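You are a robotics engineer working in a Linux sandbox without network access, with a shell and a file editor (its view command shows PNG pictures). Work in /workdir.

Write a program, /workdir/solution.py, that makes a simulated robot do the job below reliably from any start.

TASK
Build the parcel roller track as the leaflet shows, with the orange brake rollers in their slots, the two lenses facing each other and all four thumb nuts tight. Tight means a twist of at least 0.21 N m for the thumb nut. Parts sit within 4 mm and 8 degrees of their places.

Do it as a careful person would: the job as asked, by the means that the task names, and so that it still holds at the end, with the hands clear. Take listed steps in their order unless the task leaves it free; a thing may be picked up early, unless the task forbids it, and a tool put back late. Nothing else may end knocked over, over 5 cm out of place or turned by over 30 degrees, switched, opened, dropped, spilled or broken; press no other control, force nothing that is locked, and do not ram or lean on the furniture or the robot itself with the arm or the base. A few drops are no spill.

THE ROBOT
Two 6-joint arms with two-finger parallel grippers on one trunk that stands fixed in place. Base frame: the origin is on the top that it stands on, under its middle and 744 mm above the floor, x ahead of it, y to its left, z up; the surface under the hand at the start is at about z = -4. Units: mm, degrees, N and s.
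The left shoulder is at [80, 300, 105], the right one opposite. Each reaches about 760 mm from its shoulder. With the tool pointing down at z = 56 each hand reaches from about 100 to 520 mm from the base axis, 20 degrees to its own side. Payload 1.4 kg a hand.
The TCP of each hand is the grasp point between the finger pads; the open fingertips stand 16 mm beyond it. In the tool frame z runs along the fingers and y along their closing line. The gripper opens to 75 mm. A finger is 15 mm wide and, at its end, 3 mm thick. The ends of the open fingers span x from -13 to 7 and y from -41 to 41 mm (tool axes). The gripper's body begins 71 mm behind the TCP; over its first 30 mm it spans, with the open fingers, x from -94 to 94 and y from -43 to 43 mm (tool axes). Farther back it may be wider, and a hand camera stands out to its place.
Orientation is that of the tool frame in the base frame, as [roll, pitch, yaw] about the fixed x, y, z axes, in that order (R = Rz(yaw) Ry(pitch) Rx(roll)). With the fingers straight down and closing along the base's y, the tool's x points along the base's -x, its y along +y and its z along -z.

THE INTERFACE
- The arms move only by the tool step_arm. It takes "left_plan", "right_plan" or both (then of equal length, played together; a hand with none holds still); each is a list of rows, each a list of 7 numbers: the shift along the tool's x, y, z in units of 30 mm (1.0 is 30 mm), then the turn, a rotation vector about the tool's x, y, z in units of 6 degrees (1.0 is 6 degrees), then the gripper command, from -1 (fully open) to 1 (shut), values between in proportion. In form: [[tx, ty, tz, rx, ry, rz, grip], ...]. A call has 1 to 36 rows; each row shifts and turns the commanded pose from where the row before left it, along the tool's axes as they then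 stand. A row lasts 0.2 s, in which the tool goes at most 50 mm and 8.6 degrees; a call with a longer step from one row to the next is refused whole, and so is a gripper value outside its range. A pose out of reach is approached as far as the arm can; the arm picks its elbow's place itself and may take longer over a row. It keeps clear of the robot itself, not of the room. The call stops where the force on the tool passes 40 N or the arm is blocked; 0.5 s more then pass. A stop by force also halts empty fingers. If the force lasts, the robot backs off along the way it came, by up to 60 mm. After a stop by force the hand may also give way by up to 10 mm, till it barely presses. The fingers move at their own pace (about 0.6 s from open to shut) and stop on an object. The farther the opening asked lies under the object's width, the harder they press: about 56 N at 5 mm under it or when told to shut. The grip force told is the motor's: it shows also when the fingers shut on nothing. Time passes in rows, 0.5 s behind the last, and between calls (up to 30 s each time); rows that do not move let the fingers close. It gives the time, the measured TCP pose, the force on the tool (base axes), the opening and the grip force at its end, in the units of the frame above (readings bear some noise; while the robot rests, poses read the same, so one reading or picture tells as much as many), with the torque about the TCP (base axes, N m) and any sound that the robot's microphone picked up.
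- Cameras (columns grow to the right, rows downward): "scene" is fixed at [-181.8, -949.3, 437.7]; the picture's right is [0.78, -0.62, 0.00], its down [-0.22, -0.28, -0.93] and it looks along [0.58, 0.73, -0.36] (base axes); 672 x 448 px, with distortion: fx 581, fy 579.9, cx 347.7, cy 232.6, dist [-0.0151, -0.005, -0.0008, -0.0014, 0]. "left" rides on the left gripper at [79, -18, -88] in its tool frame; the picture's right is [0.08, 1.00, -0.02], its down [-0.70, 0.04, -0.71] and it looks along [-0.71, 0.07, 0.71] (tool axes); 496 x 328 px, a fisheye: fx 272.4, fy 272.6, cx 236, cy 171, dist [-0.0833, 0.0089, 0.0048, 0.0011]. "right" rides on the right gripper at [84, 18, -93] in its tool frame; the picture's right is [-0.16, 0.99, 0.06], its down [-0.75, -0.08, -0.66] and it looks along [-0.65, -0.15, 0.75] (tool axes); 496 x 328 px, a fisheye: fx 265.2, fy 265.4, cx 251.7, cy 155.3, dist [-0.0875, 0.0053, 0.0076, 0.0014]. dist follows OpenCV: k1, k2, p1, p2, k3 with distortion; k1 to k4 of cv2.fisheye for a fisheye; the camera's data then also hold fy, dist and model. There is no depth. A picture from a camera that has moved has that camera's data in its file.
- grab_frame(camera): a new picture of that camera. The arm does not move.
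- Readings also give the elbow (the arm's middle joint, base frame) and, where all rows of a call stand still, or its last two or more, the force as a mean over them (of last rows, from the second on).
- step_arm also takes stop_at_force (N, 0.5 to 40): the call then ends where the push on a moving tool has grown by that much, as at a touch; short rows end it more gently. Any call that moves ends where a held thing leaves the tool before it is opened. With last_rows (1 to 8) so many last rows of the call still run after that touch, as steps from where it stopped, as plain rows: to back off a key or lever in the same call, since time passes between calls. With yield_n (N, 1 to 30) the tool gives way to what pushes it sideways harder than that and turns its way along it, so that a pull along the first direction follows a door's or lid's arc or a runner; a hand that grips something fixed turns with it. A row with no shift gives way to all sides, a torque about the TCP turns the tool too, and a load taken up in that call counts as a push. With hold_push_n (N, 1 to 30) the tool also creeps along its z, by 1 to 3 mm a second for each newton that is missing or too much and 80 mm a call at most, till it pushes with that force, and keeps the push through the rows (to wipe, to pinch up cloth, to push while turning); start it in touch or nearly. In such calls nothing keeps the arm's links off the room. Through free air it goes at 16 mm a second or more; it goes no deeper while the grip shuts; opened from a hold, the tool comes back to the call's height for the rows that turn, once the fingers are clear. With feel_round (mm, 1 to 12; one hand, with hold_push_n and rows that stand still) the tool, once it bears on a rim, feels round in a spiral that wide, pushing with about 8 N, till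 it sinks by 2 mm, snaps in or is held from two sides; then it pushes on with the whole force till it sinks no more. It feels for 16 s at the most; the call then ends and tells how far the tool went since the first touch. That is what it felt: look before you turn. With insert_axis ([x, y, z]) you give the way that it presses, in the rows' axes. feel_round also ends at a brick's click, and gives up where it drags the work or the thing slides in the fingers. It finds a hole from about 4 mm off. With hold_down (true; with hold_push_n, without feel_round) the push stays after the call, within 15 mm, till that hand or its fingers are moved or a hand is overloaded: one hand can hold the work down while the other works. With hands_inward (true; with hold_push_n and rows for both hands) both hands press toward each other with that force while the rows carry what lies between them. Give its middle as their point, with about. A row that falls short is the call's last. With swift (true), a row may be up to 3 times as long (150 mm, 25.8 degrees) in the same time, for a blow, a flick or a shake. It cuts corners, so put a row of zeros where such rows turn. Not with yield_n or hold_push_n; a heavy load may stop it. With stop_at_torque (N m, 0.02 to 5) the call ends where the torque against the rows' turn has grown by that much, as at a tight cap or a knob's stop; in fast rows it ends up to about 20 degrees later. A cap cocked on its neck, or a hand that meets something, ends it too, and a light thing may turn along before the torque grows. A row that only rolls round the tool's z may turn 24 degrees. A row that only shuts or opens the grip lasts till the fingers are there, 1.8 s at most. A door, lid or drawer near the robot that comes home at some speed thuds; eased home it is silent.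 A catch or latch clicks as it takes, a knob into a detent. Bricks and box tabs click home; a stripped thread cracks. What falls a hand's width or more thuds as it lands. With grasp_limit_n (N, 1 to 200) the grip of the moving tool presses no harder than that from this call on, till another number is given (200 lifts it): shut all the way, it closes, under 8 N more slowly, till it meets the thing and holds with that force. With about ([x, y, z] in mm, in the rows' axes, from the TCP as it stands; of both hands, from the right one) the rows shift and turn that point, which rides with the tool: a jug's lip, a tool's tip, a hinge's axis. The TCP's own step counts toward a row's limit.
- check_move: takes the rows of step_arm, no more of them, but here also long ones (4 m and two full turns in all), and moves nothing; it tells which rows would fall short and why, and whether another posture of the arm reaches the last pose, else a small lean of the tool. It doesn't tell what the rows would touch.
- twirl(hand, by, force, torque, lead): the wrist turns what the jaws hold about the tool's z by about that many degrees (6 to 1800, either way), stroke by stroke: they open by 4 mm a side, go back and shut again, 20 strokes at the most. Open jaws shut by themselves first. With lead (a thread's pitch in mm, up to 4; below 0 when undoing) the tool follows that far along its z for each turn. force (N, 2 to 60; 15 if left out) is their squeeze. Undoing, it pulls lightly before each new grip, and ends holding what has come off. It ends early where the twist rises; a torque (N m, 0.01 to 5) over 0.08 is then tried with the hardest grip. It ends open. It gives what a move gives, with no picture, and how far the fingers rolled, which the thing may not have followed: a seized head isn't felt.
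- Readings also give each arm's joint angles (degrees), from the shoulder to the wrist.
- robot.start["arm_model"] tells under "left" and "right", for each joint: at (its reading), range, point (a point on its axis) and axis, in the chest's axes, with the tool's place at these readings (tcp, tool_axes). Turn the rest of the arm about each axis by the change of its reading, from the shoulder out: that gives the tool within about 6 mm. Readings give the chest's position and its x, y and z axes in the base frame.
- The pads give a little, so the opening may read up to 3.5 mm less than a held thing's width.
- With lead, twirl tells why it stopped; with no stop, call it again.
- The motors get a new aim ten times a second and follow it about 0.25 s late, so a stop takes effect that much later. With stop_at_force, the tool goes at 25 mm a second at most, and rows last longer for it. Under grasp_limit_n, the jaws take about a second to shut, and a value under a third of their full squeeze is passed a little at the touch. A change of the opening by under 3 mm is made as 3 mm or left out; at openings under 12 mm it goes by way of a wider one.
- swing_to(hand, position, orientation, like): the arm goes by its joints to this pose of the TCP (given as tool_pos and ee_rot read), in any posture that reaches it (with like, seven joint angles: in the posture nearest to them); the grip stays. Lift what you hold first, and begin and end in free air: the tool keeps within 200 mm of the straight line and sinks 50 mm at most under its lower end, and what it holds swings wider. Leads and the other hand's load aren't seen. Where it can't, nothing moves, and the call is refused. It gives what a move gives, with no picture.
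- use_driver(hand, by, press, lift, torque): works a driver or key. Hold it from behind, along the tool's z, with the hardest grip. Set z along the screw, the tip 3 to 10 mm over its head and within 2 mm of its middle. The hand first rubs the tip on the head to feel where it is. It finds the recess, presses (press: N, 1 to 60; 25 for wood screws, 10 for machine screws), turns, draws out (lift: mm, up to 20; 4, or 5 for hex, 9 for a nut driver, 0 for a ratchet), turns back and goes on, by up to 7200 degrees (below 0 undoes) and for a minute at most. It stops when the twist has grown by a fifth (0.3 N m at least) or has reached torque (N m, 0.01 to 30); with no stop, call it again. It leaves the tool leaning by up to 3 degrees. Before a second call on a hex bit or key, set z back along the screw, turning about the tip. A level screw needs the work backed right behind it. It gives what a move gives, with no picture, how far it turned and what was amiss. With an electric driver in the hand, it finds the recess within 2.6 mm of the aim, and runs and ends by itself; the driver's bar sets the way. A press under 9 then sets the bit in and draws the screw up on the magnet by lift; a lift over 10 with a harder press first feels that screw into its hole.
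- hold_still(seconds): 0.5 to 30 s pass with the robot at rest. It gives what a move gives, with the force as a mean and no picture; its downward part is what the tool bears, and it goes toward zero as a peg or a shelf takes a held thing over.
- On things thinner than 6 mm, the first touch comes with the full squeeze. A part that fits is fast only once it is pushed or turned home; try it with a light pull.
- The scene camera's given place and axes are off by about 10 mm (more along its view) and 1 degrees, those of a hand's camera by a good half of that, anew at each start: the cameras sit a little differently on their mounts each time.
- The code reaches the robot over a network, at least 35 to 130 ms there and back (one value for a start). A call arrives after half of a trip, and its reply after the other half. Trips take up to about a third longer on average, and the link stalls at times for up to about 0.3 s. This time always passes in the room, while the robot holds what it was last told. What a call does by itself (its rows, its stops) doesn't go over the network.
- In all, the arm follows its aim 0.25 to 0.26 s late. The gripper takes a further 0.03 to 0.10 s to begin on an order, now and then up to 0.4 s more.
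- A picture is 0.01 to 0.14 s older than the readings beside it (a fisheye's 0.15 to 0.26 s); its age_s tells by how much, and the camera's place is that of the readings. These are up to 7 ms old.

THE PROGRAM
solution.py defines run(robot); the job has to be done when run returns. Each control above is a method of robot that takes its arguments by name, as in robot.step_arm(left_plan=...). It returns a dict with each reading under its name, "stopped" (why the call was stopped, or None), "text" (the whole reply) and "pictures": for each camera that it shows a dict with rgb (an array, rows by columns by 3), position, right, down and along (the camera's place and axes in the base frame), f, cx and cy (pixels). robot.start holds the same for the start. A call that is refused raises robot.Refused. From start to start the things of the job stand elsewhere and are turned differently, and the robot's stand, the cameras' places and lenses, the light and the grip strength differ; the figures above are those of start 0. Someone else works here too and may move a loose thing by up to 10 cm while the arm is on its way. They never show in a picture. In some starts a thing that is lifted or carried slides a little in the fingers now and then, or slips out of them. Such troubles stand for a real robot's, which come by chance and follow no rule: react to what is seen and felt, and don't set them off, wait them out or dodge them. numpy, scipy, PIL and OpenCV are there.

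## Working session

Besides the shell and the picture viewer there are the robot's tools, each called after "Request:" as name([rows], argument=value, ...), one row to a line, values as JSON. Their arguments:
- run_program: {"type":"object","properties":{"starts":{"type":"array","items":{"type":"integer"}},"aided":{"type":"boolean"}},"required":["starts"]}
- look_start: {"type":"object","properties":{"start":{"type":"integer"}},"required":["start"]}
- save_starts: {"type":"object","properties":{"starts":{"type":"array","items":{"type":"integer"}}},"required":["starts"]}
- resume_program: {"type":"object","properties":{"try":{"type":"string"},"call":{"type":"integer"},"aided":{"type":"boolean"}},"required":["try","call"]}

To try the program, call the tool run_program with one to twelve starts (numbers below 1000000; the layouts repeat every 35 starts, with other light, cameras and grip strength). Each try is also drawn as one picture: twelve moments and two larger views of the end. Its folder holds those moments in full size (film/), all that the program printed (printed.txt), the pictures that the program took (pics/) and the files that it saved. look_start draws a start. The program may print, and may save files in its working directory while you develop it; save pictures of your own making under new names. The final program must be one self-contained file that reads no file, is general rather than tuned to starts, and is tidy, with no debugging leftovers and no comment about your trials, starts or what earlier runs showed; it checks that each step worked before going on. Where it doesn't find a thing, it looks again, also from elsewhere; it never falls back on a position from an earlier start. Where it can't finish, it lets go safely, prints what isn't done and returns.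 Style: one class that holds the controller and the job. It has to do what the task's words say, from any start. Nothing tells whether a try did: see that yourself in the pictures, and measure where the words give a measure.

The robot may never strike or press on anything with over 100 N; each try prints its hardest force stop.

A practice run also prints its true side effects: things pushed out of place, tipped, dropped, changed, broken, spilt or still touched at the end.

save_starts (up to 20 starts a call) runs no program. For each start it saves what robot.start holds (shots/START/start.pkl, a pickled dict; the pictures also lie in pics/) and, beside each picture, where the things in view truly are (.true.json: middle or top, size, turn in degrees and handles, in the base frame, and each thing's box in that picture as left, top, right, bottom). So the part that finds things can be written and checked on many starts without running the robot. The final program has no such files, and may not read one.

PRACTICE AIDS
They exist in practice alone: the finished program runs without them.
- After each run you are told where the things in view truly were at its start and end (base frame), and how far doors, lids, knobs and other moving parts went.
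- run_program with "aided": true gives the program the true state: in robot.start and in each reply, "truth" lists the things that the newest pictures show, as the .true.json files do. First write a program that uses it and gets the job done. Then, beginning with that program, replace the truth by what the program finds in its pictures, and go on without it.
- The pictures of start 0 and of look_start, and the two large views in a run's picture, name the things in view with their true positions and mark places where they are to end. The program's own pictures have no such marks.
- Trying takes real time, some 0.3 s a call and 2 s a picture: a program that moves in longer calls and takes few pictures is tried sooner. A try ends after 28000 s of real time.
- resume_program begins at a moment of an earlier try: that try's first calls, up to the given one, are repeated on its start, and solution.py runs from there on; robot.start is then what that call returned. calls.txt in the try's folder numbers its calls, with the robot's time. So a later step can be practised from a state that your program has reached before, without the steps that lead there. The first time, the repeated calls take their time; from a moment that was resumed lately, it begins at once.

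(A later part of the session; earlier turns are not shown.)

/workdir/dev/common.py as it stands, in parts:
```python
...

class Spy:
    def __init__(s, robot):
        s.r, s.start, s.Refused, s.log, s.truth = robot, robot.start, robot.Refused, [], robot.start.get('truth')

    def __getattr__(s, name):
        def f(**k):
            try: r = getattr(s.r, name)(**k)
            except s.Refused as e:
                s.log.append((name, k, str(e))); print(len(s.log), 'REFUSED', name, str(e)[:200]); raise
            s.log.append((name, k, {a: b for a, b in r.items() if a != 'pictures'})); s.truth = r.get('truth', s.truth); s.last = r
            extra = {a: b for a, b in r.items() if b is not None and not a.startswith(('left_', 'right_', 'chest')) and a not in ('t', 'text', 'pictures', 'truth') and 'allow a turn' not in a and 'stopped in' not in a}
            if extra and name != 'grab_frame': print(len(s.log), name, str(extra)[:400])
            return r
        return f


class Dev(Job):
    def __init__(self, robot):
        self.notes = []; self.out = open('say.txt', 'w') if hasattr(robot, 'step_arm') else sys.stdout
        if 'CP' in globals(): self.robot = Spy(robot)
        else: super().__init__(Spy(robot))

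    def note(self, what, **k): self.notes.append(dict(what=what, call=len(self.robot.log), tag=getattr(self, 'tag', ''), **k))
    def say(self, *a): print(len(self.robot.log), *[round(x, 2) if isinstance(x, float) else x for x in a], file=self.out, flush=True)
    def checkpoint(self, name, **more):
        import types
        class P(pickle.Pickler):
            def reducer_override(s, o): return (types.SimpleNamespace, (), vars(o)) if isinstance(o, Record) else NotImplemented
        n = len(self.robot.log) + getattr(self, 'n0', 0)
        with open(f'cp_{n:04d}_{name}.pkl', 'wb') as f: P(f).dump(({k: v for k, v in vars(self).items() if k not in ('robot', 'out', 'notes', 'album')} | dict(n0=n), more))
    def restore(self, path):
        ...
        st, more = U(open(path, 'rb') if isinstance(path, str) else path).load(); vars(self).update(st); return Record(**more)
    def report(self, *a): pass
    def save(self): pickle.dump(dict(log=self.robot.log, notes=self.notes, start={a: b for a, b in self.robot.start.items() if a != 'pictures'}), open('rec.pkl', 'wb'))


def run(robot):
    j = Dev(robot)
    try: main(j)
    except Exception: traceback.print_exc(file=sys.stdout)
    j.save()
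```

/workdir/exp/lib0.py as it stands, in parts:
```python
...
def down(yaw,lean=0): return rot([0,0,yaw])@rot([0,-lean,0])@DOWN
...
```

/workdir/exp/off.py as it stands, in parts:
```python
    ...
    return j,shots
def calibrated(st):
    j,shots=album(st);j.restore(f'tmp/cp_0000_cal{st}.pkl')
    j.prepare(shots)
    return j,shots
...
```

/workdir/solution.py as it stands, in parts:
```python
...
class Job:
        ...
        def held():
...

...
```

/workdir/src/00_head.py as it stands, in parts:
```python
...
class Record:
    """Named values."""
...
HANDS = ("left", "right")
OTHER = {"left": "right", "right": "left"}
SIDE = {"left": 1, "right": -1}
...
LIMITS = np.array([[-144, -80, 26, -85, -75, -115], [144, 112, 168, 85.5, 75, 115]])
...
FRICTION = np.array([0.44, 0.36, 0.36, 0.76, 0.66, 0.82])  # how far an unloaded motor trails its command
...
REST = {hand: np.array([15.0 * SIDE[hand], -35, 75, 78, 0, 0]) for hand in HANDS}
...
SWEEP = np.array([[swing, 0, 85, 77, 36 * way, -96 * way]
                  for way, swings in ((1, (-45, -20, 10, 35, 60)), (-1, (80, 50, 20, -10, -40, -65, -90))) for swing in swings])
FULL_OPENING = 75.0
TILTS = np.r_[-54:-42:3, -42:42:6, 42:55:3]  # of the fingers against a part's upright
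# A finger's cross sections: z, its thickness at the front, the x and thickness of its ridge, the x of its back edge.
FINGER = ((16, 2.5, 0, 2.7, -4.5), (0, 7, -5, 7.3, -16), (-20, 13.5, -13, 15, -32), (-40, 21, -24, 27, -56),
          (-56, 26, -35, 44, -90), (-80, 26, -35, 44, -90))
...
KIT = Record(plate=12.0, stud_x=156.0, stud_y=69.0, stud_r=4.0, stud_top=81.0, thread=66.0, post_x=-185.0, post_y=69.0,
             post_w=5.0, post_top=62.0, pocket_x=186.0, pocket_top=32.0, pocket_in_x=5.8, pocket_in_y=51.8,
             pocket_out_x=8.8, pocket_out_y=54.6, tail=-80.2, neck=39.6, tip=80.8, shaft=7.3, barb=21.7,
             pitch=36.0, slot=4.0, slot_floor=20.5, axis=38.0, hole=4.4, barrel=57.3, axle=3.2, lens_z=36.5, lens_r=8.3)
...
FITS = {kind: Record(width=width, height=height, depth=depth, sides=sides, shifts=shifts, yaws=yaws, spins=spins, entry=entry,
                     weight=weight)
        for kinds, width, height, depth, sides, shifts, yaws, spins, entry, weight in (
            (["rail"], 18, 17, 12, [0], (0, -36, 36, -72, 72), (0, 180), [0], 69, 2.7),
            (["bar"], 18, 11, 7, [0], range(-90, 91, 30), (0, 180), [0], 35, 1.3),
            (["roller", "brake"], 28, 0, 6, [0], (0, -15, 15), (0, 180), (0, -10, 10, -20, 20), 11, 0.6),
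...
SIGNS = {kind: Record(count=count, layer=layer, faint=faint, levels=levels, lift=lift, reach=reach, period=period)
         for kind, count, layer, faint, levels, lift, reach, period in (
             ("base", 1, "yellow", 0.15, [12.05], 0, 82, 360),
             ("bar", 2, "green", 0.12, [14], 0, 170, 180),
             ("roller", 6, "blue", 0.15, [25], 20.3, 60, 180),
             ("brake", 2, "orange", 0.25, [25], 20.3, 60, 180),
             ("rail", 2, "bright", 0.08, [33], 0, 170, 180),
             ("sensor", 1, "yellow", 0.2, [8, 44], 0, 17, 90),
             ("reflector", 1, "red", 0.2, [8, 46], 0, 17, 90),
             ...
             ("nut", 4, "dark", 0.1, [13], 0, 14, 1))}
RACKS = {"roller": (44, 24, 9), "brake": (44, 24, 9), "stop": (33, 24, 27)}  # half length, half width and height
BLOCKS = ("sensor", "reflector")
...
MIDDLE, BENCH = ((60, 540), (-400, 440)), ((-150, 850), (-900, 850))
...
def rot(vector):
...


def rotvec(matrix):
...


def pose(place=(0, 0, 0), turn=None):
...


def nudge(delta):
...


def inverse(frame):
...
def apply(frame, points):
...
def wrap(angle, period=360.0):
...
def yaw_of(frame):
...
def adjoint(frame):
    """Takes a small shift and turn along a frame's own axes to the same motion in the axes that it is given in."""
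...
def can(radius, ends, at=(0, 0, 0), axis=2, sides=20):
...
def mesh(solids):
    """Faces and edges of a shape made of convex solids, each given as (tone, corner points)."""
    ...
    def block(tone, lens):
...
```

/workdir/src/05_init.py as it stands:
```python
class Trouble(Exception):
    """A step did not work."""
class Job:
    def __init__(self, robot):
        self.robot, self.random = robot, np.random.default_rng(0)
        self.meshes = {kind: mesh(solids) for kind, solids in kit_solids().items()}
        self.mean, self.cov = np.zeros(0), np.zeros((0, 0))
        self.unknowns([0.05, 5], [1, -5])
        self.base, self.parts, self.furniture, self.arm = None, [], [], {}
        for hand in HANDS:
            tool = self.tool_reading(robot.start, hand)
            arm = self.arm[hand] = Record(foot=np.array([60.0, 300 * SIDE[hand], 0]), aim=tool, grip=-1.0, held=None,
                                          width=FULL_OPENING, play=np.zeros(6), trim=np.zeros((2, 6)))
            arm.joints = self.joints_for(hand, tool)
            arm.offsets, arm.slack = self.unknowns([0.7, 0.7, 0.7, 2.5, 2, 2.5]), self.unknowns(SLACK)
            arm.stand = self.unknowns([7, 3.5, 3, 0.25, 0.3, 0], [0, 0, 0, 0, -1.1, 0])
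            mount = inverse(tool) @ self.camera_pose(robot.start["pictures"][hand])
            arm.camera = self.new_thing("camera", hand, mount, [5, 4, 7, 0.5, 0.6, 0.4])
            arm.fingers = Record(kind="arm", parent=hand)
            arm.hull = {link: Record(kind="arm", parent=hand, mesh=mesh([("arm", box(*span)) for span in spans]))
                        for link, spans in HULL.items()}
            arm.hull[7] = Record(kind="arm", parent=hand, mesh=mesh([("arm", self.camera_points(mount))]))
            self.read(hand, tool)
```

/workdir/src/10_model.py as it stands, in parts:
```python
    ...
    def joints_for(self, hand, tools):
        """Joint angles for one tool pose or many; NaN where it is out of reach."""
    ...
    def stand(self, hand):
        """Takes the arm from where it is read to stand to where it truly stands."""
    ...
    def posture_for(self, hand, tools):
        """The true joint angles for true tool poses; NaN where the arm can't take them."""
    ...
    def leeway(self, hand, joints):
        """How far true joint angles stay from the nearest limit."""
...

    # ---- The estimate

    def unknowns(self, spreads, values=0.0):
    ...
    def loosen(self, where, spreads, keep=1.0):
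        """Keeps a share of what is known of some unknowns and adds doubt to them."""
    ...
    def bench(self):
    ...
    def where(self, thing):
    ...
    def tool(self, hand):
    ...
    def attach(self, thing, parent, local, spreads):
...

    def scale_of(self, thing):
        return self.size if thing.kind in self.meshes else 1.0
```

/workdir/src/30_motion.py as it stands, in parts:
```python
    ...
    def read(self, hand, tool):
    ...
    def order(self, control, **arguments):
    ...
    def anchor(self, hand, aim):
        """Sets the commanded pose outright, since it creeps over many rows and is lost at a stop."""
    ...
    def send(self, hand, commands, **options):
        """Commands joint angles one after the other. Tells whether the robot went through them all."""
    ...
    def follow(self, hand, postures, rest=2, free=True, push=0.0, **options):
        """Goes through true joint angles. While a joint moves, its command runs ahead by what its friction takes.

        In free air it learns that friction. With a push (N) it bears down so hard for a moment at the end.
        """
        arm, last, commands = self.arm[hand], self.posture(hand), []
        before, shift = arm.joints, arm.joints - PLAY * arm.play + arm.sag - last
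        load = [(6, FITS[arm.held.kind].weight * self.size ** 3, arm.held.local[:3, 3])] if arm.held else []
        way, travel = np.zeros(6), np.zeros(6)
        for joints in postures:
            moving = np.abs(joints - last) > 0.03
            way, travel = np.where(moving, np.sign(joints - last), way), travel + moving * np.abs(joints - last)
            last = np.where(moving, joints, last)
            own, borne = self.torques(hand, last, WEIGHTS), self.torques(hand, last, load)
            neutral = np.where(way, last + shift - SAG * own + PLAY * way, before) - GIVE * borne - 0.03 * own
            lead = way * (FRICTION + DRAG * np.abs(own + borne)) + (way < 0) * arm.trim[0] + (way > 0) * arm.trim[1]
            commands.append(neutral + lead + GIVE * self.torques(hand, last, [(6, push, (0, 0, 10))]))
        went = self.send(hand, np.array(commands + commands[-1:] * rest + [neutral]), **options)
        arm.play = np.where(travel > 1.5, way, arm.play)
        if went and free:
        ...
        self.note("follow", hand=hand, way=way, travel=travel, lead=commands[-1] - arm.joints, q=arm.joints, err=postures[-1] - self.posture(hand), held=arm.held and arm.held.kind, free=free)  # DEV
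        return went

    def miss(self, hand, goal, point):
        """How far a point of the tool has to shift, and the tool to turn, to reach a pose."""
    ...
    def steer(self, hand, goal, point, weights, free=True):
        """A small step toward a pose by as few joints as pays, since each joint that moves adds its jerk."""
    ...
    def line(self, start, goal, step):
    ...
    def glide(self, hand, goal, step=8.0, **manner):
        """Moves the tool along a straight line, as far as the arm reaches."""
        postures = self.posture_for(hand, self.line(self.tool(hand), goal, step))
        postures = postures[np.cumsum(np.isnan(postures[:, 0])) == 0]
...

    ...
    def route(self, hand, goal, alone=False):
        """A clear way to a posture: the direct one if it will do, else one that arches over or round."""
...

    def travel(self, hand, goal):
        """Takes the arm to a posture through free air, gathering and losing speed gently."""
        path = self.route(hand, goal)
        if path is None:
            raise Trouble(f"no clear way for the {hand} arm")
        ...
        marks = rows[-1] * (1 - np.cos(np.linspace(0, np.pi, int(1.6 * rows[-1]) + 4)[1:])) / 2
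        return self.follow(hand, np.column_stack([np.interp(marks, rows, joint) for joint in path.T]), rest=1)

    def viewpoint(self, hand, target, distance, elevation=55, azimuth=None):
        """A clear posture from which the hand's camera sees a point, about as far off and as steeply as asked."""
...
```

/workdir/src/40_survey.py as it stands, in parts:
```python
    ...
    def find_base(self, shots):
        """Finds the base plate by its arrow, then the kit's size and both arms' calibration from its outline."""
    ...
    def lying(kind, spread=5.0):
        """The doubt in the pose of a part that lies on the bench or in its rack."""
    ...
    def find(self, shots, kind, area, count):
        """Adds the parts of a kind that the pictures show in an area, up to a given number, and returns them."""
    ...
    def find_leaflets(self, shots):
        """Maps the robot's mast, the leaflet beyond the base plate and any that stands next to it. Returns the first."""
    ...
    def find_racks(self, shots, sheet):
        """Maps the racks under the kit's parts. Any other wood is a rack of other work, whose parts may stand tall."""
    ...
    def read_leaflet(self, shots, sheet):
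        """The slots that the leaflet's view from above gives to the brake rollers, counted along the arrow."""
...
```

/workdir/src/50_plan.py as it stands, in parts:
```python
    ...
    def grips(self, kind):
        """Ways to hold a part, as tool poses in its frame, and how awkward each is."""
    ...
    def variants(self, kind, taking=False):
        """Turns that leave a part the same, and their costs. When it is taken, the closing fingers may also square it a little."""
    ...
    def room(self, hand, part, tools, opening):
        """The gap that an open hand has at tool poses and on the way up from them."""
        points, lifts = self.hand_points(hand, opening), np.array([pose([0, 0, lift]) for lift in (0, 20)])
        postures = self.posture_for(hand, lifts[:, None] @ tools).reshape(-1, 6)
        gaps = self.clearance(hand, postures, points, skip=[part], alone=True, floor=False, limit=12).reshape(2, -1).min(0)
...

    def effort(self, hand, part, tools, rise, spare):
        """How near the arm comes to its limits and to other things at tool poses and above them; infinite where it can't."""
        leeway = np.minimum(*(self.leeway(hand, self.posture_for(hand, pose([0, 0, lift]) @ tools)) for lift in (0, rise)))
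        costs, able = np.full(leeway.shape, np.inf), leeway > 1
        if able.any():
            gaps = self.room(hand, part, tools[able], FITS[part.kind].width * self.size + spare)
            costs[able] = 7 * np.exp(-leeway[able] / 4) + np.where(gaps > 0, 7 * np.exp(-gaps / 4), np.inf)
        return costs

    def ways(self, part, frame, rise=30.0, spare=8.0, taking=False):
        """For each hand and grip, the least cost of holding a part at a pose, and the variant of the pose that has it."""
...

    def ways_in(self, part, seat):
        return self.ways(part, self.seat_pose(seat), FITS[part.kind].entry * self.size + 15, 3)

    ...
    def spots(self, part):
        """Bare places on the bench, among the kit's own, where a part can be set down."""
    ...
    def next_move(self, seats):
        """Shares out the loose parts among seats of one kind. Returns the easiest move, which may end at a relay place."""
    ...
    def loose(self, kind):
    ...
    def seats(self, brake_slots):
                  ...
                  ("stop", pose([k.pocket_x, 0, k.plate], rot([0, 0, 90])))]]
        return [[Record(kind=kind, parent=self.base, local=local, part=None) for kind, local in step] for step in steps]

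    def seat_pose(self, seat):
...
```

```bash
cd /workdir; python3 - <<'E'
s=open('src/10_model.py').read()
s=s.replace('''    # ---- The estimate
''','''    def eased(self, hand, tools):
        """Tool poses, leaned outward about the load or the fingertips as far as the wrist's limit requires."""
        arm, shape, tools = self.arm[hand], tools.shape, tools.reshape(-1, 4, 4).copy()
        point = arm.held.local[:3, 3] if arm.held else np.array([0, 0, FINGER[0][0]])
        pivots, most = apply(tools, [point])[:, 0], LIMITS[1, 3] + min(self.mean[arm.offsets][3], 0) - 1.5
        for _ in range(5):
            joints = np.nan_to_num(self.joints_for(hand, inverse(self.stand(hand)) @ tools))
            swing, lean = np.radians(joints[:, 0]), 0.7 * np.clip(joints[:, [3]] - most, 0, 7)
            turns = Rotation.from_rotvec(lean * np.column_stack([np.sin(swing), -np.cos(swing), 0 * swing]), degrees=True)
            tools[:, :3, :3] = turns.as_matrix() @ tools[:, :3, :3]
            tools[:, :3, 3] = pivots - tools[:, :3, :3] @ point
        return tools.reshape(shape)

    # ---- The estimate
''')
s=s.replace('''    def scale_of(''','''    def allow_slip(self, part, spreads):
        """Adds doubt to a held part's pose: shifts and turns between the pads, in the tool's axes."""
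        root = adjoint(inverse(part.local) @ pose([0, 0, 10])) * spreads
        self.cov[part.delta, part.delta] += root @ root.T

    def scale_of(''')
open('src/10_model.py','w').write(s)

s=open('src/30_motion.py').read()
s=s.replace("self.posture_for(hand, self.line(self.tool(hand), goal, step))","self.posture_for(hand, self.eased(hand, self.line(self.tool(hand), goal, step)))")
s=s.replace("""        return self.follow(hand, np.column_stack([np.interp(marks, rows, joint) for joint in path.T]), rest=1)
""","""        if not self.follow(hand, np.column_stack([np.interp(marks, rows, joint) for joint in path.T]), rest=1):
            raise Trouble(f"the {hand} arm was stopped on its way")
        self.anchor(hand, self.arm[hand].aim)
""")
s=s.replace("""  # DEV
        return went
""","""  # DEV
        if arm.held and arm.width < FITS[arm.held.kind].width * self.size * 0.75 - 3.5:
            self.lose(arm.held)
        return went
""").replace("With a push (N) it bears down so hard for a moment at the end.","With a push (N) it bears down so hard on the way.")
open('src/30_motion.py','w').write(s)

s=open('src/50_plan.py').read()
s=s.replace("""        leeway = np.minimum(*(self.leeway(hand, self.posture_for(hand, pose([0, 0, lift]) @ tools)) for lift in (0, rise)))
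        costs, able = np.full(leeway.shape, np.inf), leeway > 1
""","""        leeway, raised = self.leeway(hand, self.posture_for(hand, tools)), self.eased(hand, pose([0, 0, rise]) @ tools)
        leans = np.degrees(np.linalg.norm(raised[..., 2] - tools[..., 2], axis=-1))
        costs, able = np.full(leeway.shape, np.inf), (leeway > 1.5) & (self.leeway(hand, self.posture_for(hand, raised)) > 1)
""").replace("costs[able] = 7 * np.exp(-leeway[able] / 4) + np.where","costs[able] = 9 * np.exp(-leeway[able] / 4) + (leans[able] / 2) ** 2 + np.where").replace("self.size + 15, 3)","self.size + 10, 3)").replace("rise=30.0","rise=25.0")
s=s.replace("self.posture_for(hand, lifts[:, None] @ tools)","self.posture_for(hand, self.eased(hand, lifts[:, None] @ tools))")
open('src/50_plan.py','w').write(s)

s=open('src/05_init.py').read()
s=s.replace("self.base, self.parts, self.furniture, self.arm = None, [], [], {}","self.base, self.parts, self.furniture, self.arm = None, [], [], {}\n        self.steps, self.extent, self.last_seen, self.reply = [], None, {}, robot.start")
open('src/05_init.py','w').write(s)
E
cat >> src/40_survey.py <<'E'

    def sweep(self):
        """Pictures of the whole bench from high above."""
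        shots = []
        for hand in HANDS:
            self.rest(hand)
        for hand, side in SIDE.items():
            self.set_grip(hand, 2, wait=False)
            for posture in SWEEP * (side, 1, 1, 1, side, side):
                self.travel(hand, posture)
                shots.append(self.snap(hand))
            self.rest(hand)
        return shots

    def view(self, hands, target, distance, elevation=55, azimuth=None):
        """Looks at a point with the first of some hands that can. Returns the picture, or None."""
        for hand in hands:
            posture = self.viewpoint(hand, target, distance, elevation, azimuth)
            if posture is not None and (path := self.route(hand, posture)) is not None:
                self.travel(hand, posture, path)
                return self.look(hand)
        return None

    @staticmethod
    def nearer(point):
        return HANDS if point[1] > 0 else HANDS[::-1]

    def calibrate(self):
        """Looks at the base plate from near by, with the wrists bent many ways."""
        self.cov *= 4
        for hand, side in SIDE.items():
            for x, distance, elevation, azimuth in CLOSE_VIEWS:
                self.view([hand], apply(self.where(self.base), [x * side, 0, 20]), distance, elevation, azimuth * side)
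                self.say("calibrate", hand, self.base.share, self.mean[:2] * (100, 1), np.sqrt(np.diag(self.cov)[:2]) * (100, 1))  # DEV
            self.rest(hand)

    def survey(self):
        """Finds the parts and what stands round them, and reads the leaflet."""
        shots = self.sweep()
        self.find_base(shots)
        brake_slots = self.read_leaflet(shots, sheet := self.find_leaflets(shots))
        for kind, sign in SIGNS.items():
            if kind != "base":
                self.find(shots, kind, BENCH, sign.count)
        self.find_racks(shots, sheet)
        self.calibrate()
        self.find_racks(shots, self.find_leaflets(shots))
        self.extent = np.array([self.where(part)[:2, 3] for part in self.parts] + [arm.foot[:2] for arm in self.arm.values()])
        self.steps = self.seats(brake_slots)

    def lose(self, part):
        """Gives up a part that isn't where it was thought to be."""
        self.last_seen[part.kind] = self.where(part)[:3, 3]
        self.parts.remove(part)
        if part.parent in HANDS:
            self.arm[part.parent].held = None
        for seat in sum(self.steps, []):
            if seat.part is part:
                seat.part, seat.done = None, False
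        raise Trouble(f"the {part.kind} isn't where it should be")

    def search_for(self, kind, count):
        """Looks for missing parts: round the place where one was last seen, else all over the bench."""
        if kind in self.last_seen:
            x, y, _ = place = self.last_seen.pop(kind) * (1, 1, 0)
            self.rest(self.nearer(place)[1])
            shots = [self.view(self.nearer(place), place, 330, 70, azimuth) for azimuth in (-70, 0, 70)]
            area = [(middle - 330, middle + 330) for middle in (x, y)]
            if any(shots) and self.find([shot for shot in shots if shot], kind, area, count):
                return
        self.find(self.sweep(), kind, BENCH, count)

    def face_lens(self, block):
        """Looks round the sensor or the reflector till its lens's side is known, and turns its model that way."""
        for distance in (170, 170, 170, 230, 230, 230, 200, 200):
            second, best = np.argsort(block.sides)[-2:]
            if min(block.sides[best], 3) - block.sides[second] > 1.5 and block.sides[best] > -0.4:
                local = block.local @ nudge(self.mean[block.delta]) @ pose(turn=rot([0, 0, 90 * best]))
                self.attach(block, block.parent, local, self.lying(block.kind, 1.0))
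                block.sides = np.roll(block.sides, -best)
                return
            frame, side = self.where(block), np.argmax(block.sides + self.random.normal(0, 0.3, 4))
            middle = apply(frame, [0, 0, KIT.lens_z])
            self.view(self.nearer(middle), middle, distance, 40, yaw_of(frame) + 90 * side + 180)
            self.say("lens", side, block.share, block.sides)  # DEV
E
cat > src/60_handle.py <<'E'

    # ---- Handling

    def set_grip(self, hand, width, wait=True):
        arm = self.arm[hand]
        arm.grip = float(np.clip(1 - 2 * width / FULL_OPENING, -1, 1))
        if wait:
            self.order("step_arm", **{hand + "_plan": [[0] * 6 + [arm.grip]] * 3})

    def shut(self, hand, force=200):
        self.arm[hand].grip = 1.0
        self.order("step_arm", **{hand + "_plan": [[0] * 6 + [1.0]] * 6}, grasp_limit_n=force)

    def go(self, hand, posture):
        """Travels to a posture, with the other arm at rest."""
        self.rest(OTHER[hand])
        self.travel(hand, posture)

    def rest(self, hand):
        if np.abs(self.posture(hand) - REST[hand]).max() > 8:
            self.travel(hand, REST[hand])

    def above(self, hand, tool, most):
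        """The posture as high over a tool pose as the arm reaches, up to a given height."""
        postures = self.posture_for(hand, self.eased(hand, np.array([pose([0, 0, lift]) @ tool for lift in np.arange(most, -1, -3)])))
        postures = postures[np.isfinite(postures[:, 0])]
        if not len(postures):
            raise Trouble(f"out of the {hand} arm's reach")
        return postures[0]

    def rise(self, hand, height):
        self.glide(hand, pose([0, 0, height]) @ self.tool(hand), step=6, free=False)

    def settle(self, hand, goal, point, weights, tolerance, tries=5):
        goal = self.eased(hand, goal)
        for _ in range(tries):
            if np.linalg.norm(weights * self.miss(hand, goal, point)) < tolerance:
                break
            self.steer(hand, goal, point, weights)

    def confirm(self, hand, part):
        """Looks whether a part is where it is thought to be, with more doubt each time."""
        for _ in range(3):
            self.look(hand)
            if part.share:
                return
            self.say("unconfirmed", part.kind, part.share)  # DEV
            if part.parent == hand:
                self.allow_slip(part, [3, 0.5, 3, 2, 7, 2])
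            else:
                self.loosen(part.delta, self.lying(part.kind, 3.0))
        self.lose(part)

    def pick(self, move):
        hand, part, fit = move.hand, move.part, FITS[move.part.kind]
        arm, width = self.arm[hand], fit.width * self.size

        def aim(lift=0.0):
            return pose([0, 0, lift]) @ self.where(part) @ move.take @ move.grip

        gap = np.nan_to_num(self.room(hand, part, aim()[None], width + 8)[0])
        self.set_grip(hand, width + np.clip(4 + gap, 7, 16), wait=False)
        self.go(hand, self.above(hand, aim(), 65))
        self.confirm(hand, part)
        self.glide(hand, aim(part.mesh.high[2] * self.size - move.grip[2, 3] + 22))
        self.confirm(hand, part)
        self.settle(hand, aim(self.tool(hand)[2, 3] - aim()[2, 3]), PADS, np.array([0.6, 0.6, 0.3, 0.1, 0.1, 0.3]), 1.0, tries=2)
        self.glide(hand, aim(), step=5)
        self.settle(hand, aim(), PADS, np.array([1, 1, 0.8, 0.3, 0.3, 0.6]), 1.3, tries=3)
        self.say("at grip", part.share, self.miss(hand, aim(), PADS))  # DEV
        if np.linalg.norm(self.miss(hand, aim(), PADS)[:3]) > 4.5:
            raise Trouble(f"the fingers don't get round the {part.kind}")
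        self.shut(hand)
        self.say("width", arm.width, width)  # DEV
        if not -4.5 < arm.width - width < 4:
            raise Trouble(f"the {part.kind} isn't gripped squarely")
        self.take_over(move)
        self.rise(hand, 50)
        self.confirm(hand, part)
        self.say("held", part.share, self.mean[part.delta])  # DEV

    def take_over(self, move):
        """Lets a part ride on the hand that has shut on it, centred and squared by the pads."""
        part, meant = move.part, move.grip[:3, :3].T
        found = inverse(self.tool(move.hand)) @ self.where(part) @ self.variants(part.kind)[0]
        turns = rotvec(found[:, :3, :3] @ meant.T)
        off = turns[np.linalg.norm(turns, axis=1).argmin()]
        centre, turn = self.size * np.array([0, 0, FITS[part.kind].height]), rot([0, off[1], 0]) @ meant
        self.attach(part, move.hand, pose(apply(found[0], centre) * (1, 0, 1) - turn @ centre, turn), np.zeros(6))
        self.allow_slip(part, [1, 0.6, 1, 0.7 + 0.2 * abs(off[0]), 1.5, 0.5 + 0.2 * abs(off[2])])
        self.arm[move.hand].held = part

    def hold(self, move):
        return inverse(self.tool(move.hand)) @ self.where(move.part)

    def aim(self, move, lift, aside=(0, 0)):
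        """The tool's pose that has the held part so high over its seat."""
        return self.eased(move.hand, pose([*aside, lift]) @ self.seat_pose(move.seat) @ move.put @ inverse(self.hold(move)))

    def ends(self, part):
        return np.outer([-0.92, 0.92], [part.mesh.high[0] * self.size, 0, 0])

    def offsets(self, move):
        """How far both ends of a part are from where they belong."""
        ends = self.ends(move.part)
        return apply(self.where(move.part), ends) - apply(self.seat_pose(move.seat) @ move.put, ends)

    def watch(self, move, attempt):
        """Looks at the held part and its seat from the side with the free hand."""
        part, eye = move.part, self.where(self.arm[move.hand].camera)
        across = np.degrees(np.arctan2(eye[1, 2], eye[0, 2])) + 90
        for point in apply(self.where(part), self.ends(part) if part.kind in ("rail", "bar") else [[0, 0, 0]]):
            bearing = np.degrees(np.arctan2(*(point - self.arm[OTHER[move.hand]].foot)[1::-1]))
            azimuth = bearing + wrap(across - bearing, 180) / 2 + self.random.normal(0, 30 * min(attempt, 1))
            if self.view([OTHER[move.hand]], point, 190, 35, azimuth):
                self.show("other", move)  # DEV
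                pass  # DEV

    def insert(self, move, attempt):
        """Lines the held part up over its seat and lowers it. Tells whether it went all the way down."""
        hand, part = move.hand, move.part
        entry, lever = FITS[part.kind].entry * self.size, np.radians(part.mesh.high[0])
        weights = np.array([1, 1, 0.25, max(0.3 * lever, 0.4), max(0.3 * lever, 0.4), 0.05 if part.kind == "nut" else max(lever, 0.3)])
        bottom, aside = NUT.start * self.size * (part.kind == "nut"), self.random.normal(0, 0.25 * min(attempt, 3), 2)
        self.glide(hand, self.aim(move, entry + 9), step=5, free=not attempt)
        self.allow_slip(part, [0.3, 0.1, 0.3, 0.2, 0.7, 0.2])
        self.confirm(hand, part)
        self.show("near", move)  # DEV
        if attempt or part.kind not in RACKS:
            self.watch(move, attempt)
        self.settle(hand, self.aim(move, entry + 3, aside), self.hold(move)[:3, 3], weights, 1.2, tries=2)
        self.confirm(hand, part)
        self.settle(hand, self.aim(move, entry + 3, aside), self.hold(move)[:3, 3], weights, 0.8)
        self.show("set", move)  # DEV
        self.steer(hand, self.aim(move, entry - 3, aside), self.hold(move)[:3, 3], weights, free=False)
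        self.show("in", move)  # DEV
        self.glide(hand, self.aim(move, max(entry - 12, bottom - 2)), step=3, free=False)
        if entry > 30:
            self.allow_slip(part, [0.3, 0.1, 0.3, 0.2, 1.5, 0.2])
            self.confirm(hand, part)
        self.show("in2", move)  # DEV
        if self.offsets(move)[:, 2].max() > entry - 3.5:
            return False
        self.glide(hand, self.aim(move, bottom - 2), step=5, free=False)
        for push in (4, 10, 25)[:2 + (part.kind in BLOCKS)]:
            self.follow(hand, [self.posture(hand)], rest=3, free=False, push=push)
            self.allow_slip(part, [0.3, 0.1, 0.5, 0.5, 1, 0.3])
            self.confirm(hand, part)
            self.show("down", move)  # DEV
            if self.offsets(move)[:, 2].max() < bottom + 2.5:
                return True
        return False

    def let_go(self, move):
        hand, part = move.hand, move.part
        gap = np.nan_to_num(self.room(hand, part, self.tool(hand)[None], FITS[part.kind].width * self.size)[0])
        self.arm[hand].held = None
        self.set_grip(hand, FITS[part.kind].width * self.size + np.clip(gap + 1, 4, 12))
        height = self.offsets(move)[:, 2].mean() * (part.kind == "nut" and move.seat.parent is not None)
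        spreads = [1, 1, 1.5, 1, 0.5, 0.5] if move.seat.parent else self.lying(part.kind, 2.0)
        self.attach(part, move.seat.parent, pose([0, 0, height]) @ move.seat.local, spreads)
        self.rise(hand, 55)

    def set_down(self, move):
        """Leaves the held part on the bench."""
        self.go(move.hand, self.above(move.hand, self.aim(move, 0), 45))
        self.allow_slip(move.part, [1, 0.2, 1, 0.5, 2, 0.3])
        self.confirm(move.hand, move.part)
        self.glide(move.hand, self.aim(move, 8), step=6)
        self.glide(move.hand, self.aim(move, -2), step=3, free=False)
        self.let_go(move)
        self.confirm(move.hand, move.part)

    def place(self, move):
        """Puts the held part into its seat."""
        hand, part, seat = move.hand, move.part, move.seat
        self.go(hand, self.above(hand, self.aim(move, FITS[part.kind].entry * self.size), 30))
        self.allow_slip(part, [1, 0.2, 1, 0.5, 2, 0.3])
        self.confirm(hand, part)
        self.show("hover", move)  # DEV
        for attempt in range(6):
            seated = self.insert(move, attempt)
            self.loosen(self.base.delta, [0.3, 0.3, 0, 0, 0, 0.1])
            if seated:
                break
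        else:
            raise Trouble(f"the {part.kind} doesn't go in")
        self.let_go(move)
        self.confirm(hand, part)
        self.say("after", part.share, self.mean[part.delta], self.offsets(move)[:, 2], "base", self.mean[self.base.delta])  # DEV
        seat.part, seat.done = part, part.kind != "nut"

    # ---- Screwing

    def plan_strokes(self, seat):
        """The hand, the grip and the run of clockwise angles that turn a nut farthest in one go."""
        (grips, awkward), yaws, options = self.grips("nut"), np.arange(0, -360, -5), []
        tools = self.seat_pose(seat) @ np.array([pose(turn=rot([0, 0, yaw])) for yaw in yaws]) @ grips[:, None]
        for hand, number in product(HANDS, np.flatnonzero(awkward < 1)):
            blocked = np.flatnonzero(np.tile(self.effort(hand, seat.part, tools[number], 12, NUT.spare) > 7, 2))
            first, count = blocked[np.diff(blocked).argmax()] + 1, np.diff(blocked).max() - 1
            options.append((count - 6 * awkward[number], hand, grips[number], -5.0 * np.arange(first, first + count)))
        _, hand, grip, run = max(options, key=lambda option: option[0])
        if len(run) < 10:
            raise Trouble("no hand can turn the nut")
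        return hand, grip, run

    def wrench(self, hand, postures):
        """Turns on in small steps with a hard grip while the twist rises. Tells whether the nut is tight."""
        self.shut(hand)
        shift = self.arm[hand].joints - self.posture(hand)
        for step, posture in enumerate(postures[1:] - postures[0] + self.posture(hand)):
            self.send(hand, posture[None] + shift + 0.8 * FRICTION * np.clip((posture - self.posture(hand)) / 0.2, -1, 1))
            twist = abs(self.reply[hand + "_torque"][2])
            self.say("wrench", self.reply[hand + "_torque"], self.reply[hand + "_ft_force"], posture - self.posture(hand))  # DEV
            if twist > NUT.tight or step > 3 and twist < NUT.snug:
                break
        return twist > NUT.tight

    def tighten(self, seat):
        """Runs a nut down its stud in strokes, with a grip so light that it slips before the thread is harmed."""
        nut, (hand, grip, run) = seat.part, self.plan_strokes(seat)
        opening, turned, snug = FITS["nut"].width * self.size + NUT.spare, 0.0, False
        self.say("== strokes", hand, grip[:3, 2], run[[0, -1]])  # DEV

        def height():
            return self.where(nut)[2, 3] - self.seat_pose(seat)[2, 3]

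        def tools(yaws):
            lift = np.clip(height(), 0, NUT.start * self.size)
            return self.seat_pose(seat) @ np.array([pose([0, 0, lift], rot([0, 0, yaw])) for yaw in yaws]) @ grip

        def path(yaws):
            postures = self.posture_for(hand, self.eased(hand, tools(yaws)))
            return postures[np.isfinite(postures[:, 0])]

        self.set_grip(hand, opening, wait=False)
        self.go(hand, self.above(hand, tools(run)[0], 40))
        self.confirm(hand, nut)
        self.glide(hand, tools(run)[0], step=5)
        while not seat.done and turned < 2 * 360 * NUT.start / NUT.pitch:
            self.settle(hand, tools(run)[0], PADS, np.array([1, 1, 0.7, 0.2, 0.2, 0.05]), 1.2, tries=3)
            if snug or height() < 1.5:
                seat.done = self.wrench(hand, path(np.arange(run[0], run[-1], -2.5)[:30]))
            if not seat.done:
                self.shut(hand, NUT.squeeze)
                first = np.linalg.norm(tools(run)[:, :3, 0] - self.tool(hand)[:3, 0], axis=1).argmin()
                stroke = np.linspace(run[first], run[-1], int((run[first] - run[-1]) / 7.5) + 2)
                snug = not self.follow(hand, path(stroke[1:]), rest=0, free=False, push=2, stop_at_torque=NUT.snug)
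                turned += run[0] - run[-1]
                self.say("stroke", snug, turned, self.miss(hand, tools(run)[-1], PADS), self.arm[hand].width)  # DEV
            self.follow(hand, [self.posture(hand)], rest=0, free=False)
            self.set_grip(hand, opening)
            if not seat.done:
                last = np.linalg.norm(tools(run)[:, :3, 0] - self.tool(hand)[:3, 0], axis=1).argmin()
                self.follow(hand, path(np.linspace(run[last], run[0], int((run[0] - run[last]) / 7.5) + 2)), free=False)
                self.anchor(hand, self.arm[hand].aim)
            self.loosen(nut.delta, [0, 0, 0.7, 0, 0, 0])
            self.loosen(self.base.delta, [0.2, 0.2, 0, 0, 0, 0.07])
            self.confirm(hand, nut)
            self.say("  nut", nut.share, height(), self.mean[self.base.delta])  # DEV
        self.rise(hand, 45)
        if not seat.done:
            raise Trouble("a nut doesn't get tight")
E
cat > src/70_job.py <<'E'

    # ---- The job

    def advance(self, step):
        """Does the next piece of work of one of the leaflet's steps."""
        seats = [seat for seat in step if not seat.done]
        kind = seats[0].kind
        seats = [seat for seat in seats if seat.kind == kind]
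        for seat in seats:
            if seat.part:
                self.tighten(seat)
                return
        if len(self.loose(kind)) < len(seats):
            self.search_for(kind, len(seats) - len(self.loose(kind)))
        if not self.loose(kind):
            raise Trouble(f"no {kind} is seen")
        if kind in BLOCKS:
            self.face_lens(self.loose(kind)[0])
        move = self.next_move(seats)
        self.say("==", kind, move.hand, move.cost, move.grip[:3, 2], move.grip[:3, 3], self.where(move.part)[:2, 3], "to", move.seat.local[:2, 3], bool(move.seat.parent), "t", self.reply["t"])  # DEV
        self.pick(move)
        if move.seat.parent:
            self.place(move)
        else:
            self.set_down(move)

    def free_hands(self):
        """Sets down whatever the hands hold, opens them and lifts them clear."""
        for hand, arm in self.arm.items():
            if arm.held:
                self.rise(hand, FITS[arm.held.kind].entry + 20)
                for spot in islice(self.spots(arm.held), 60):
                    moves = [Record(hand=hand, part=arm.held, seat=spot, put=put) for put in self.variants(arm.held.kind)[0]]
                    costs = self.effort(hand, arm.held, np.array([self.aim(move, 0) for move in moves]), 25, 8)
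                    if costs.min() < 6:
                        self.set_down(moves[costs.argmin()])
                        break
            elif self.tool(hand)[2, 3] < 110:
                self.set_grip(hand, arm.width + 7)
                self.rise(hand, 50)

    def build(self):
        """Works through the leaflet. After a mishap it frees the hands and takes the work up again."""
        for _ in range(12):
            try:
                if self.steps:
                    self.free_hands()
                else:
                    self.survey()
                for step in self.steps:
                    while not all(seat.done for seat in step):
                        self.checkpoint(step[0].kind)  # DEV
                        self.advance(step)
                return
            except (Trouble, self.robot.Refused) as trouble:
                self.say("TROUBLE", trouble)  # DEV
                print("Mishap:", trouble)

    def finish(self):
        """Takes the hands away and tells what isn't done."""
        for action in (self.free_hands, lambda: self.rest("left"), lambda: self.rest("right")):
            with suppress(Trouble, self.robot.Refused):
                action()
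        undone = [seat.kind for seat in sum(self.steps, []) if not seat.done] if self.steps else ["everything"]
        print("Not done: " + ", ".join(undone) if undone else "The track is built.")
E
python3 - <<'E'
s=open('/workdir/src/00_head.py').read()
s=s.replace("FULL_OPENING = 75.0\n","""# Where on the base plate the left hand looks to calibrate itself, from how far, how steeply and toward which bearing.
CLOSE_VIEWS = ((0, 330, 55, -45), (-150, 200, 60, -60), (-260, 200, 80, 30), (-200, 170, 35, -20), (-100, 200, 85, 0))
FULL_OPENING = 75.0
PADS = np.array([0, 0, 10.0])  # the middle of what the fingertips touch, in the tool's frame
""")
s=s.replace("RACKS = {","""# A nut: how high over its seat the thread takes, its pitch, how far the fingers open round it, their squeeze in N while it
# runs down, and the twists in N m that the wrist reads, friction included, when it is snug and when it is tight.
NUT = Record(start=7.0, pitch=1.25, spare=16.0, squeeze=12, snug=0.25, tight=0.55)
RACKS = {""")
a=s.index('             ("bar", 2, "green"');b=s.index('             ("rail", 2,');c=s.index('             ("sensor", 1,')
s=s[:a]+s[b:c]+s[a:b]+s[c:]
open('/workdir/src/00_head.py','w').write(s)
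s=open('/workdir/src/10_model.py').read();open('/workdir/src/10_model.py','w').write(s.replace("pose([0, 0, 10])","pose(PADS)"))
s=open('/workdir/src/30_motion.py').read();open('/workdir/src/30_motion.py','w').write(s.replace("def travel(self, hand, goal):","def travel(self, hand, goal, path=None):").replace("        path = self.route(hand, goal)\n","        path = self.route(hand, goal) if path is None else path\n"))
s=open('/workdir/src/50_plan.py').read();open('/workdir/src/50_plan.py','w').write(s.replace("part=None)","part=None, done=False)"))
s=open('/workdir/dev/common.py').read()
s=s.replace("    def report(self, *a): pass\n","""    def report(self, *a): pass
    def show(self, what, m):
        (F, sl), bs = self.frame(m.part), self.frame(self.base)[1]
        M = np.array([adjoint(pose(-p))[:2] @ (sl - bs) for p in apply(F, self.ends(m.part))]); sd = np.sqrt(np.einsum('pij,jk,pik->p', M, self.cov, M))
        self.say(what, self.offsets(m).ravel().round(1), 'sd', sd.round(1), 'sh', np.array([m.part.share or 0, self.base.share or 0]), self.mean[m.part.delta].round(1), self.reply.get(m.hand + '_ft_force', ''))
    def snap(self, hand):
        s = super().snap(hand); self.note('snap', hand=hand, mean=self.mean.copy(), stance=[x[:3] for x in s.stance], widths=[a.width for a in self.arm.values()], parts=[(p.kind, 'base' if p.parent is self.base and p is not self.base else p.parent, p.local, p.delta) for p in self.parts]); return s
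    def look(self, hand, *a):
        s = super().look(hand, *a); self.notes[-1].update(after=self.mean.copy(), shares=[p.share for p in self.parts]); return s
""").replace("('robot', 'out', 'notes', 'album')","('robot', 'out', 'notes', 'album', 'reply', 'trials')").replace("if 'CP' in globals(): self.robot = Spy(robot)","if 'CP' in globals(): self.robot = Spy(robot); self.reply = robot.start")
s=s.replace("if extra and name != 'grab_frame': print(len(s.log), name, str(extra)[:400])","if extra and name != 'grab_frame': print(len(s.log), 'EXTRA', name, str(extra)[:300], file=OUT[0], flush=True)").replace("class Spy:","OUT = [sys.stdout]\n\n\nclass Spy:").replace("else sys.stdout\n","else sys.stdout; OUT[0] = self.out\n")
open('/workdir/dev/common.py','w').write(s)
E
cat > dev/full.py <<'E'
def main(j):
    if 'CP' in globals(): j.restore(CP)
    t=time.time();j.build();j.finish();j.checkpoint('end');j.say('real',time.time()-t,'cpu',time.process_time())
E
python3 build.py full; python3 -m pyflakes solution.py | head
```

```text
python3.13: No module named pyflakes
```

Request:
run_program(starts=[1,4,16])

```text
start 1: the program ran to its end; ended at 2826 s after 1441 calls; force stops 0; side effects: none; picture: runs/022_start1/film.png
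truly, at the start (base frame, mm): track base middle [210.0, -23.0, 34.0], turned -88.0 degrees; slotted rail middle [370.0, 209.0, 10.0], turned -87.0 degrees; guide bar middle [429.0, 173.0, 3.0], turned -92.0 degrees; slotted rail middle [399.0, -225.0, 10.0], turned -91.0 degrees; guide bar middle [450.0, -219.0, 3.0], turned -90.0 degrees; roller middle [249.0, 406.0, 13.0], turned -88.0 degrees; roller middle [278.0, -451.0, 13.0], turned -84.0 degrees; roller middle [253.0, 287.0, 13.0], turned -88.0 degrees; roller middle [261.0, -274.0, 13.0], turned -84.0 degrees; brake roller middle [255.0, 228.0, 13.0], turned -88.0 degrees; roller middle [272.0, -392.0, 13.0], turned -84.0 degrees; brake roller middle [251.0, 347.0, 13.0], turned -88.0 degrees; roller middle [267.0, -333.0, 13.0], turned -84.0 degrees; end stop middle [249.0, -553.0, 37.0], turned 127.0 degrees; light sensor middle [497.0, 343.0, 18.0], turned 5.0 degrees; reflector middle [604.0, 371.0, 18.0], turned -157.0 degrees
truly, at the end (base frame, mm): track base middle [210.0, -23.0, 34.0], turned -88.0 degrees; slotted rail middle [138.0, -25.0, 23.0], turned -88.0 degrees; guide bar middle [281.0, -21.0, 51.0], turned -88.0 degrees; slotted rail middle [281.0, -20.0, 23.0], turned -88.0 degrees; guide bar middle [139.0, -25.0, 51.0], turned -88.0 degrees; roller middle [205.0, 106.0, 31.0], turned -88.0 degrees; roller middle [212.0, -77.0, 31.0], turned -88.0 degrees; roller middle [207.0, 70.0, 31.0], turned -88.0 degrees; roller middle [207.0, 33.0, 31.0], turned -88.0 degrees; brake roller middle [211.0, -115.0, 31.0], turned 92.0 degrees; roller middle [208.0, -3.0, 31.0], turned -88.0 degrees; brake roller middle [212.0, -41.0, 31.0], turned -88.0 degrees; roller middle [214.0, -152.0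, 31.0], turned -88.0 degrees; end stop middle [217.0, -213.0, 44.0], turned 92.0 degrees; light sensor middle [132.0, 164.0, 60.0], turned -87.0 degrees; reflector middle [273.0, 170.0, 60.0], turned -88.0 degrees
Mishap: the rail isn't where it should be
Mishap: the rail doesn't go in
The track is built.

start 4: the program ran to its end; ended at 2884 s after 1494 calls; force stops 0; side effects: none; picture: runs/022_start4/film.png
truly, at the start (base frame, mm): track base middle [299.0, -118.0, 42.0], turned -96.0 degrees; slotted rail middle [449.0, 66.0, 17.0], turned -93.0 degrees; guide bar middle [510.0, 77.0, 10.0], turned -90.0 degrees; slotted rail middle [430.0, -337.0, 17.0], turned -87.0 degrees; guide bar middle [492.0, -324.0, 10.0], turned -92.0 degrees; roller middle [340.0, 318.0, 20.0], turned -95.0 degrees; roller middle [262.0, -557.0, 20.0], turned -94.0 degrees; roller middle [329.0, 195.0, 20.0], turned -95.0 degrees; roller middle [276.0, -373.0, 20.0], turned -94.0 degrees; brake roller middle [323.0, 134.0, 20.0], turned -95.0 degrees; roller middle [267.0, -496.0, 20.0], turned -94.0 degrees; brake roller middle [334.0, 257.0, 20.0], turned -95.0 degrees; roller middle [272.0, -434.0, 20.0], turned -94.0 degrees; end stop middle [264.0, -654.0, 45.0], turned 96.0 degrees; light sensor middle [129.0, 128.0, 26.0], turned 119.0 degrees; reflector middle [452.0, 288.0, 26.0], turned 75.0 degrees
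truly, at the end (base frame, mm): track base middle [299.0, -118.0, 42.0], turned -96.0 degrees; slotted rail middle [226.0, -111.0, 31.0], turned -96.0 degrees; guide bar middle [226.0, -111.0, 59.0], turned -96.0 degrees; slotted rail middle [372.0, -126.0, 31.0], turned 84.0 degrees; guide bar middle [372.0, -125.0, 59.0], turned 84.0 degrees; roller middle [314.0, 15.0, 39.0], turned -96.0 degrees; roller middle [283.0, -252.0, 39.0], turned -96.0 degrees; roller middle [307.0, -23.0, 39.0], turned -96.0 degrees; roller middle [306.0, -61.0, 39.0], turned -96.0 degrees; brake roller middle [287.0, -214.0, 39.0], turned 84.0 degrees; roller middle [291.0, -176.0, 39.0], turned -96.0 degrees; brake roller middle [295.0, -137.0, 39.0], turned -96.0 degrees; roller middle [299.0, -99.0, 39.0], turned -96.0 degrees; end stop middle [264.0, -654.0, 45.0], turned 96.0 degrees; light sensor middle [129.0, 128.0, 26.0], turned 119.0 degrees; reflector middle [474.0, 109.0, 26.0], turned -100.0 degrees
Mishap: the bar isn't where it should be
Mishap: the bar isn't where it should be
Mishap: the bar isn't where it should be
Mishap: the bar isn't where it should be
Mishap: the bar isn't where it should be
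Mishap: the bar isn't where it should be
Mishap: the bar isn't where it should be
Mishap: the fingers don't get round the bar
Mishap: the fingers don't get round the nut
Mishap: the reflector doesn't go in
Mishap: the reflector doesn't go in
Mishap: the reflector doesn't go in
Not done: reflector, sensor, stop

start 16: the program ran to its end; ended at 917 s after 516 calls; force stops 0; side effects: none; picture: runs/022_start16/film.png
truly, at the start (base frame, mm): track base middle [254.0, 31.0, 41.0], turned -86.0 degrees; slotted rail middle [378.0, 302.0, 16.0], turned -83.0 degrees; guide bar middle [421.0, 265.0, 9.0], turned -84.0 degrees; slotted rail middle [404.0, -140.0, 16.0], turned 92.0 degrees; guide bar middle [466.0, -163.0, 9.0], turned -84.0 degrees; roller middle [223.0, 498.0, 19.0], turned -94.0 degrees; roller middle [293.0, -399.0, 19.0], turned -84.0 degrees; roller middle [215.0, 377.0, 19.0], turned -94.0 degrees; roller middle [274.0, -218.0, 19.0], turned -84.0 degrees; brake roller middle [211.0, 316.0, 19.0], turned -94.0 degrees; roller middle [287.0, -339.0, 19.0], turned -84.0 degrees; brake roller middle [219.0, 438.0, 19.0], turned -94.0 degrees; roller middle [280.0, -278.0, 19.0], turned -84.0 degrees; end stop middle [262.0, -480.0, 44.0], turned 118.0 degrees; light sensor middle [471.0, 514.0, 25.0], turned 126.0 degrees; reflector middle [-19.0, 276.0, 25.0], turned 19.0 degrees
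truly, at the end (base frame, mm): track base middle [361.0, -74.0, 41.0], turned -56.0 degrees; slotted rail middle [313.0, 39.0, 65.0], turned 93.0 degrees; guide bar middle [421.0, 265.0, 9.0], turned -84.0 degrees; slotted rail middle [423.0, -90.0, 53.0], turned 79.0 degrees; guide bar middle [543.0, -159.0, 9.0], turned -57.0 degrees; roller middle [223.0, 498.0, 19.0], turned -94.0 degrees; roller middle [299.0, -428.0, 19.0], turned -86.0 degrees; roller middle [215.0, 377.0, 19.0], turned -94.0 degrees; roller middle [377.0, -302.0, 16.0], turned -131.0 degrees; brake roller middle [211.0, 316.0, 19.0], turned -94.0 degrees; roller middle [295.0, -367.0, 19.0], turned -86.0 degrees; brake roller middle [219.0, 438.0, 19.0], turned -94.0 degrees; roller middle [289.0, -309.0, 22.0], turned -93.0 degrees; end stop middle [264.0, -492.0, 44.0], turned 110.0 degrees; light sensor middle [471.0, 514.0, 25.0], turned 126.0 degrees; reflector middle [-19.0, 276.0, 25.0], turned 19.0 degrees
Mishap: the rail doesn't go in
Mishap: the rail doesn't go in
Mishap: the rail doesn't go in
Mishap: the rail isn't where it should be
Mishap: the rail isn't where it should be
Mishap: no hand can bring the rail to its place
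Mishap: no hand can bring the rail to its place
Mishap: no hand can bring the rail to its place
Mishap: no hand can bring the rail to its place
Mishap: no hand can bring the rail to its place
Mishap: no hand can bring the rail to its place
Mishap: no hand can bring the rail to its place
Not done: rail, rail, roller, roller, roller, roller, roller, roller, brake, brake, bar, bar, nut, nut, nut, nut, reflector, sensor, stop
```

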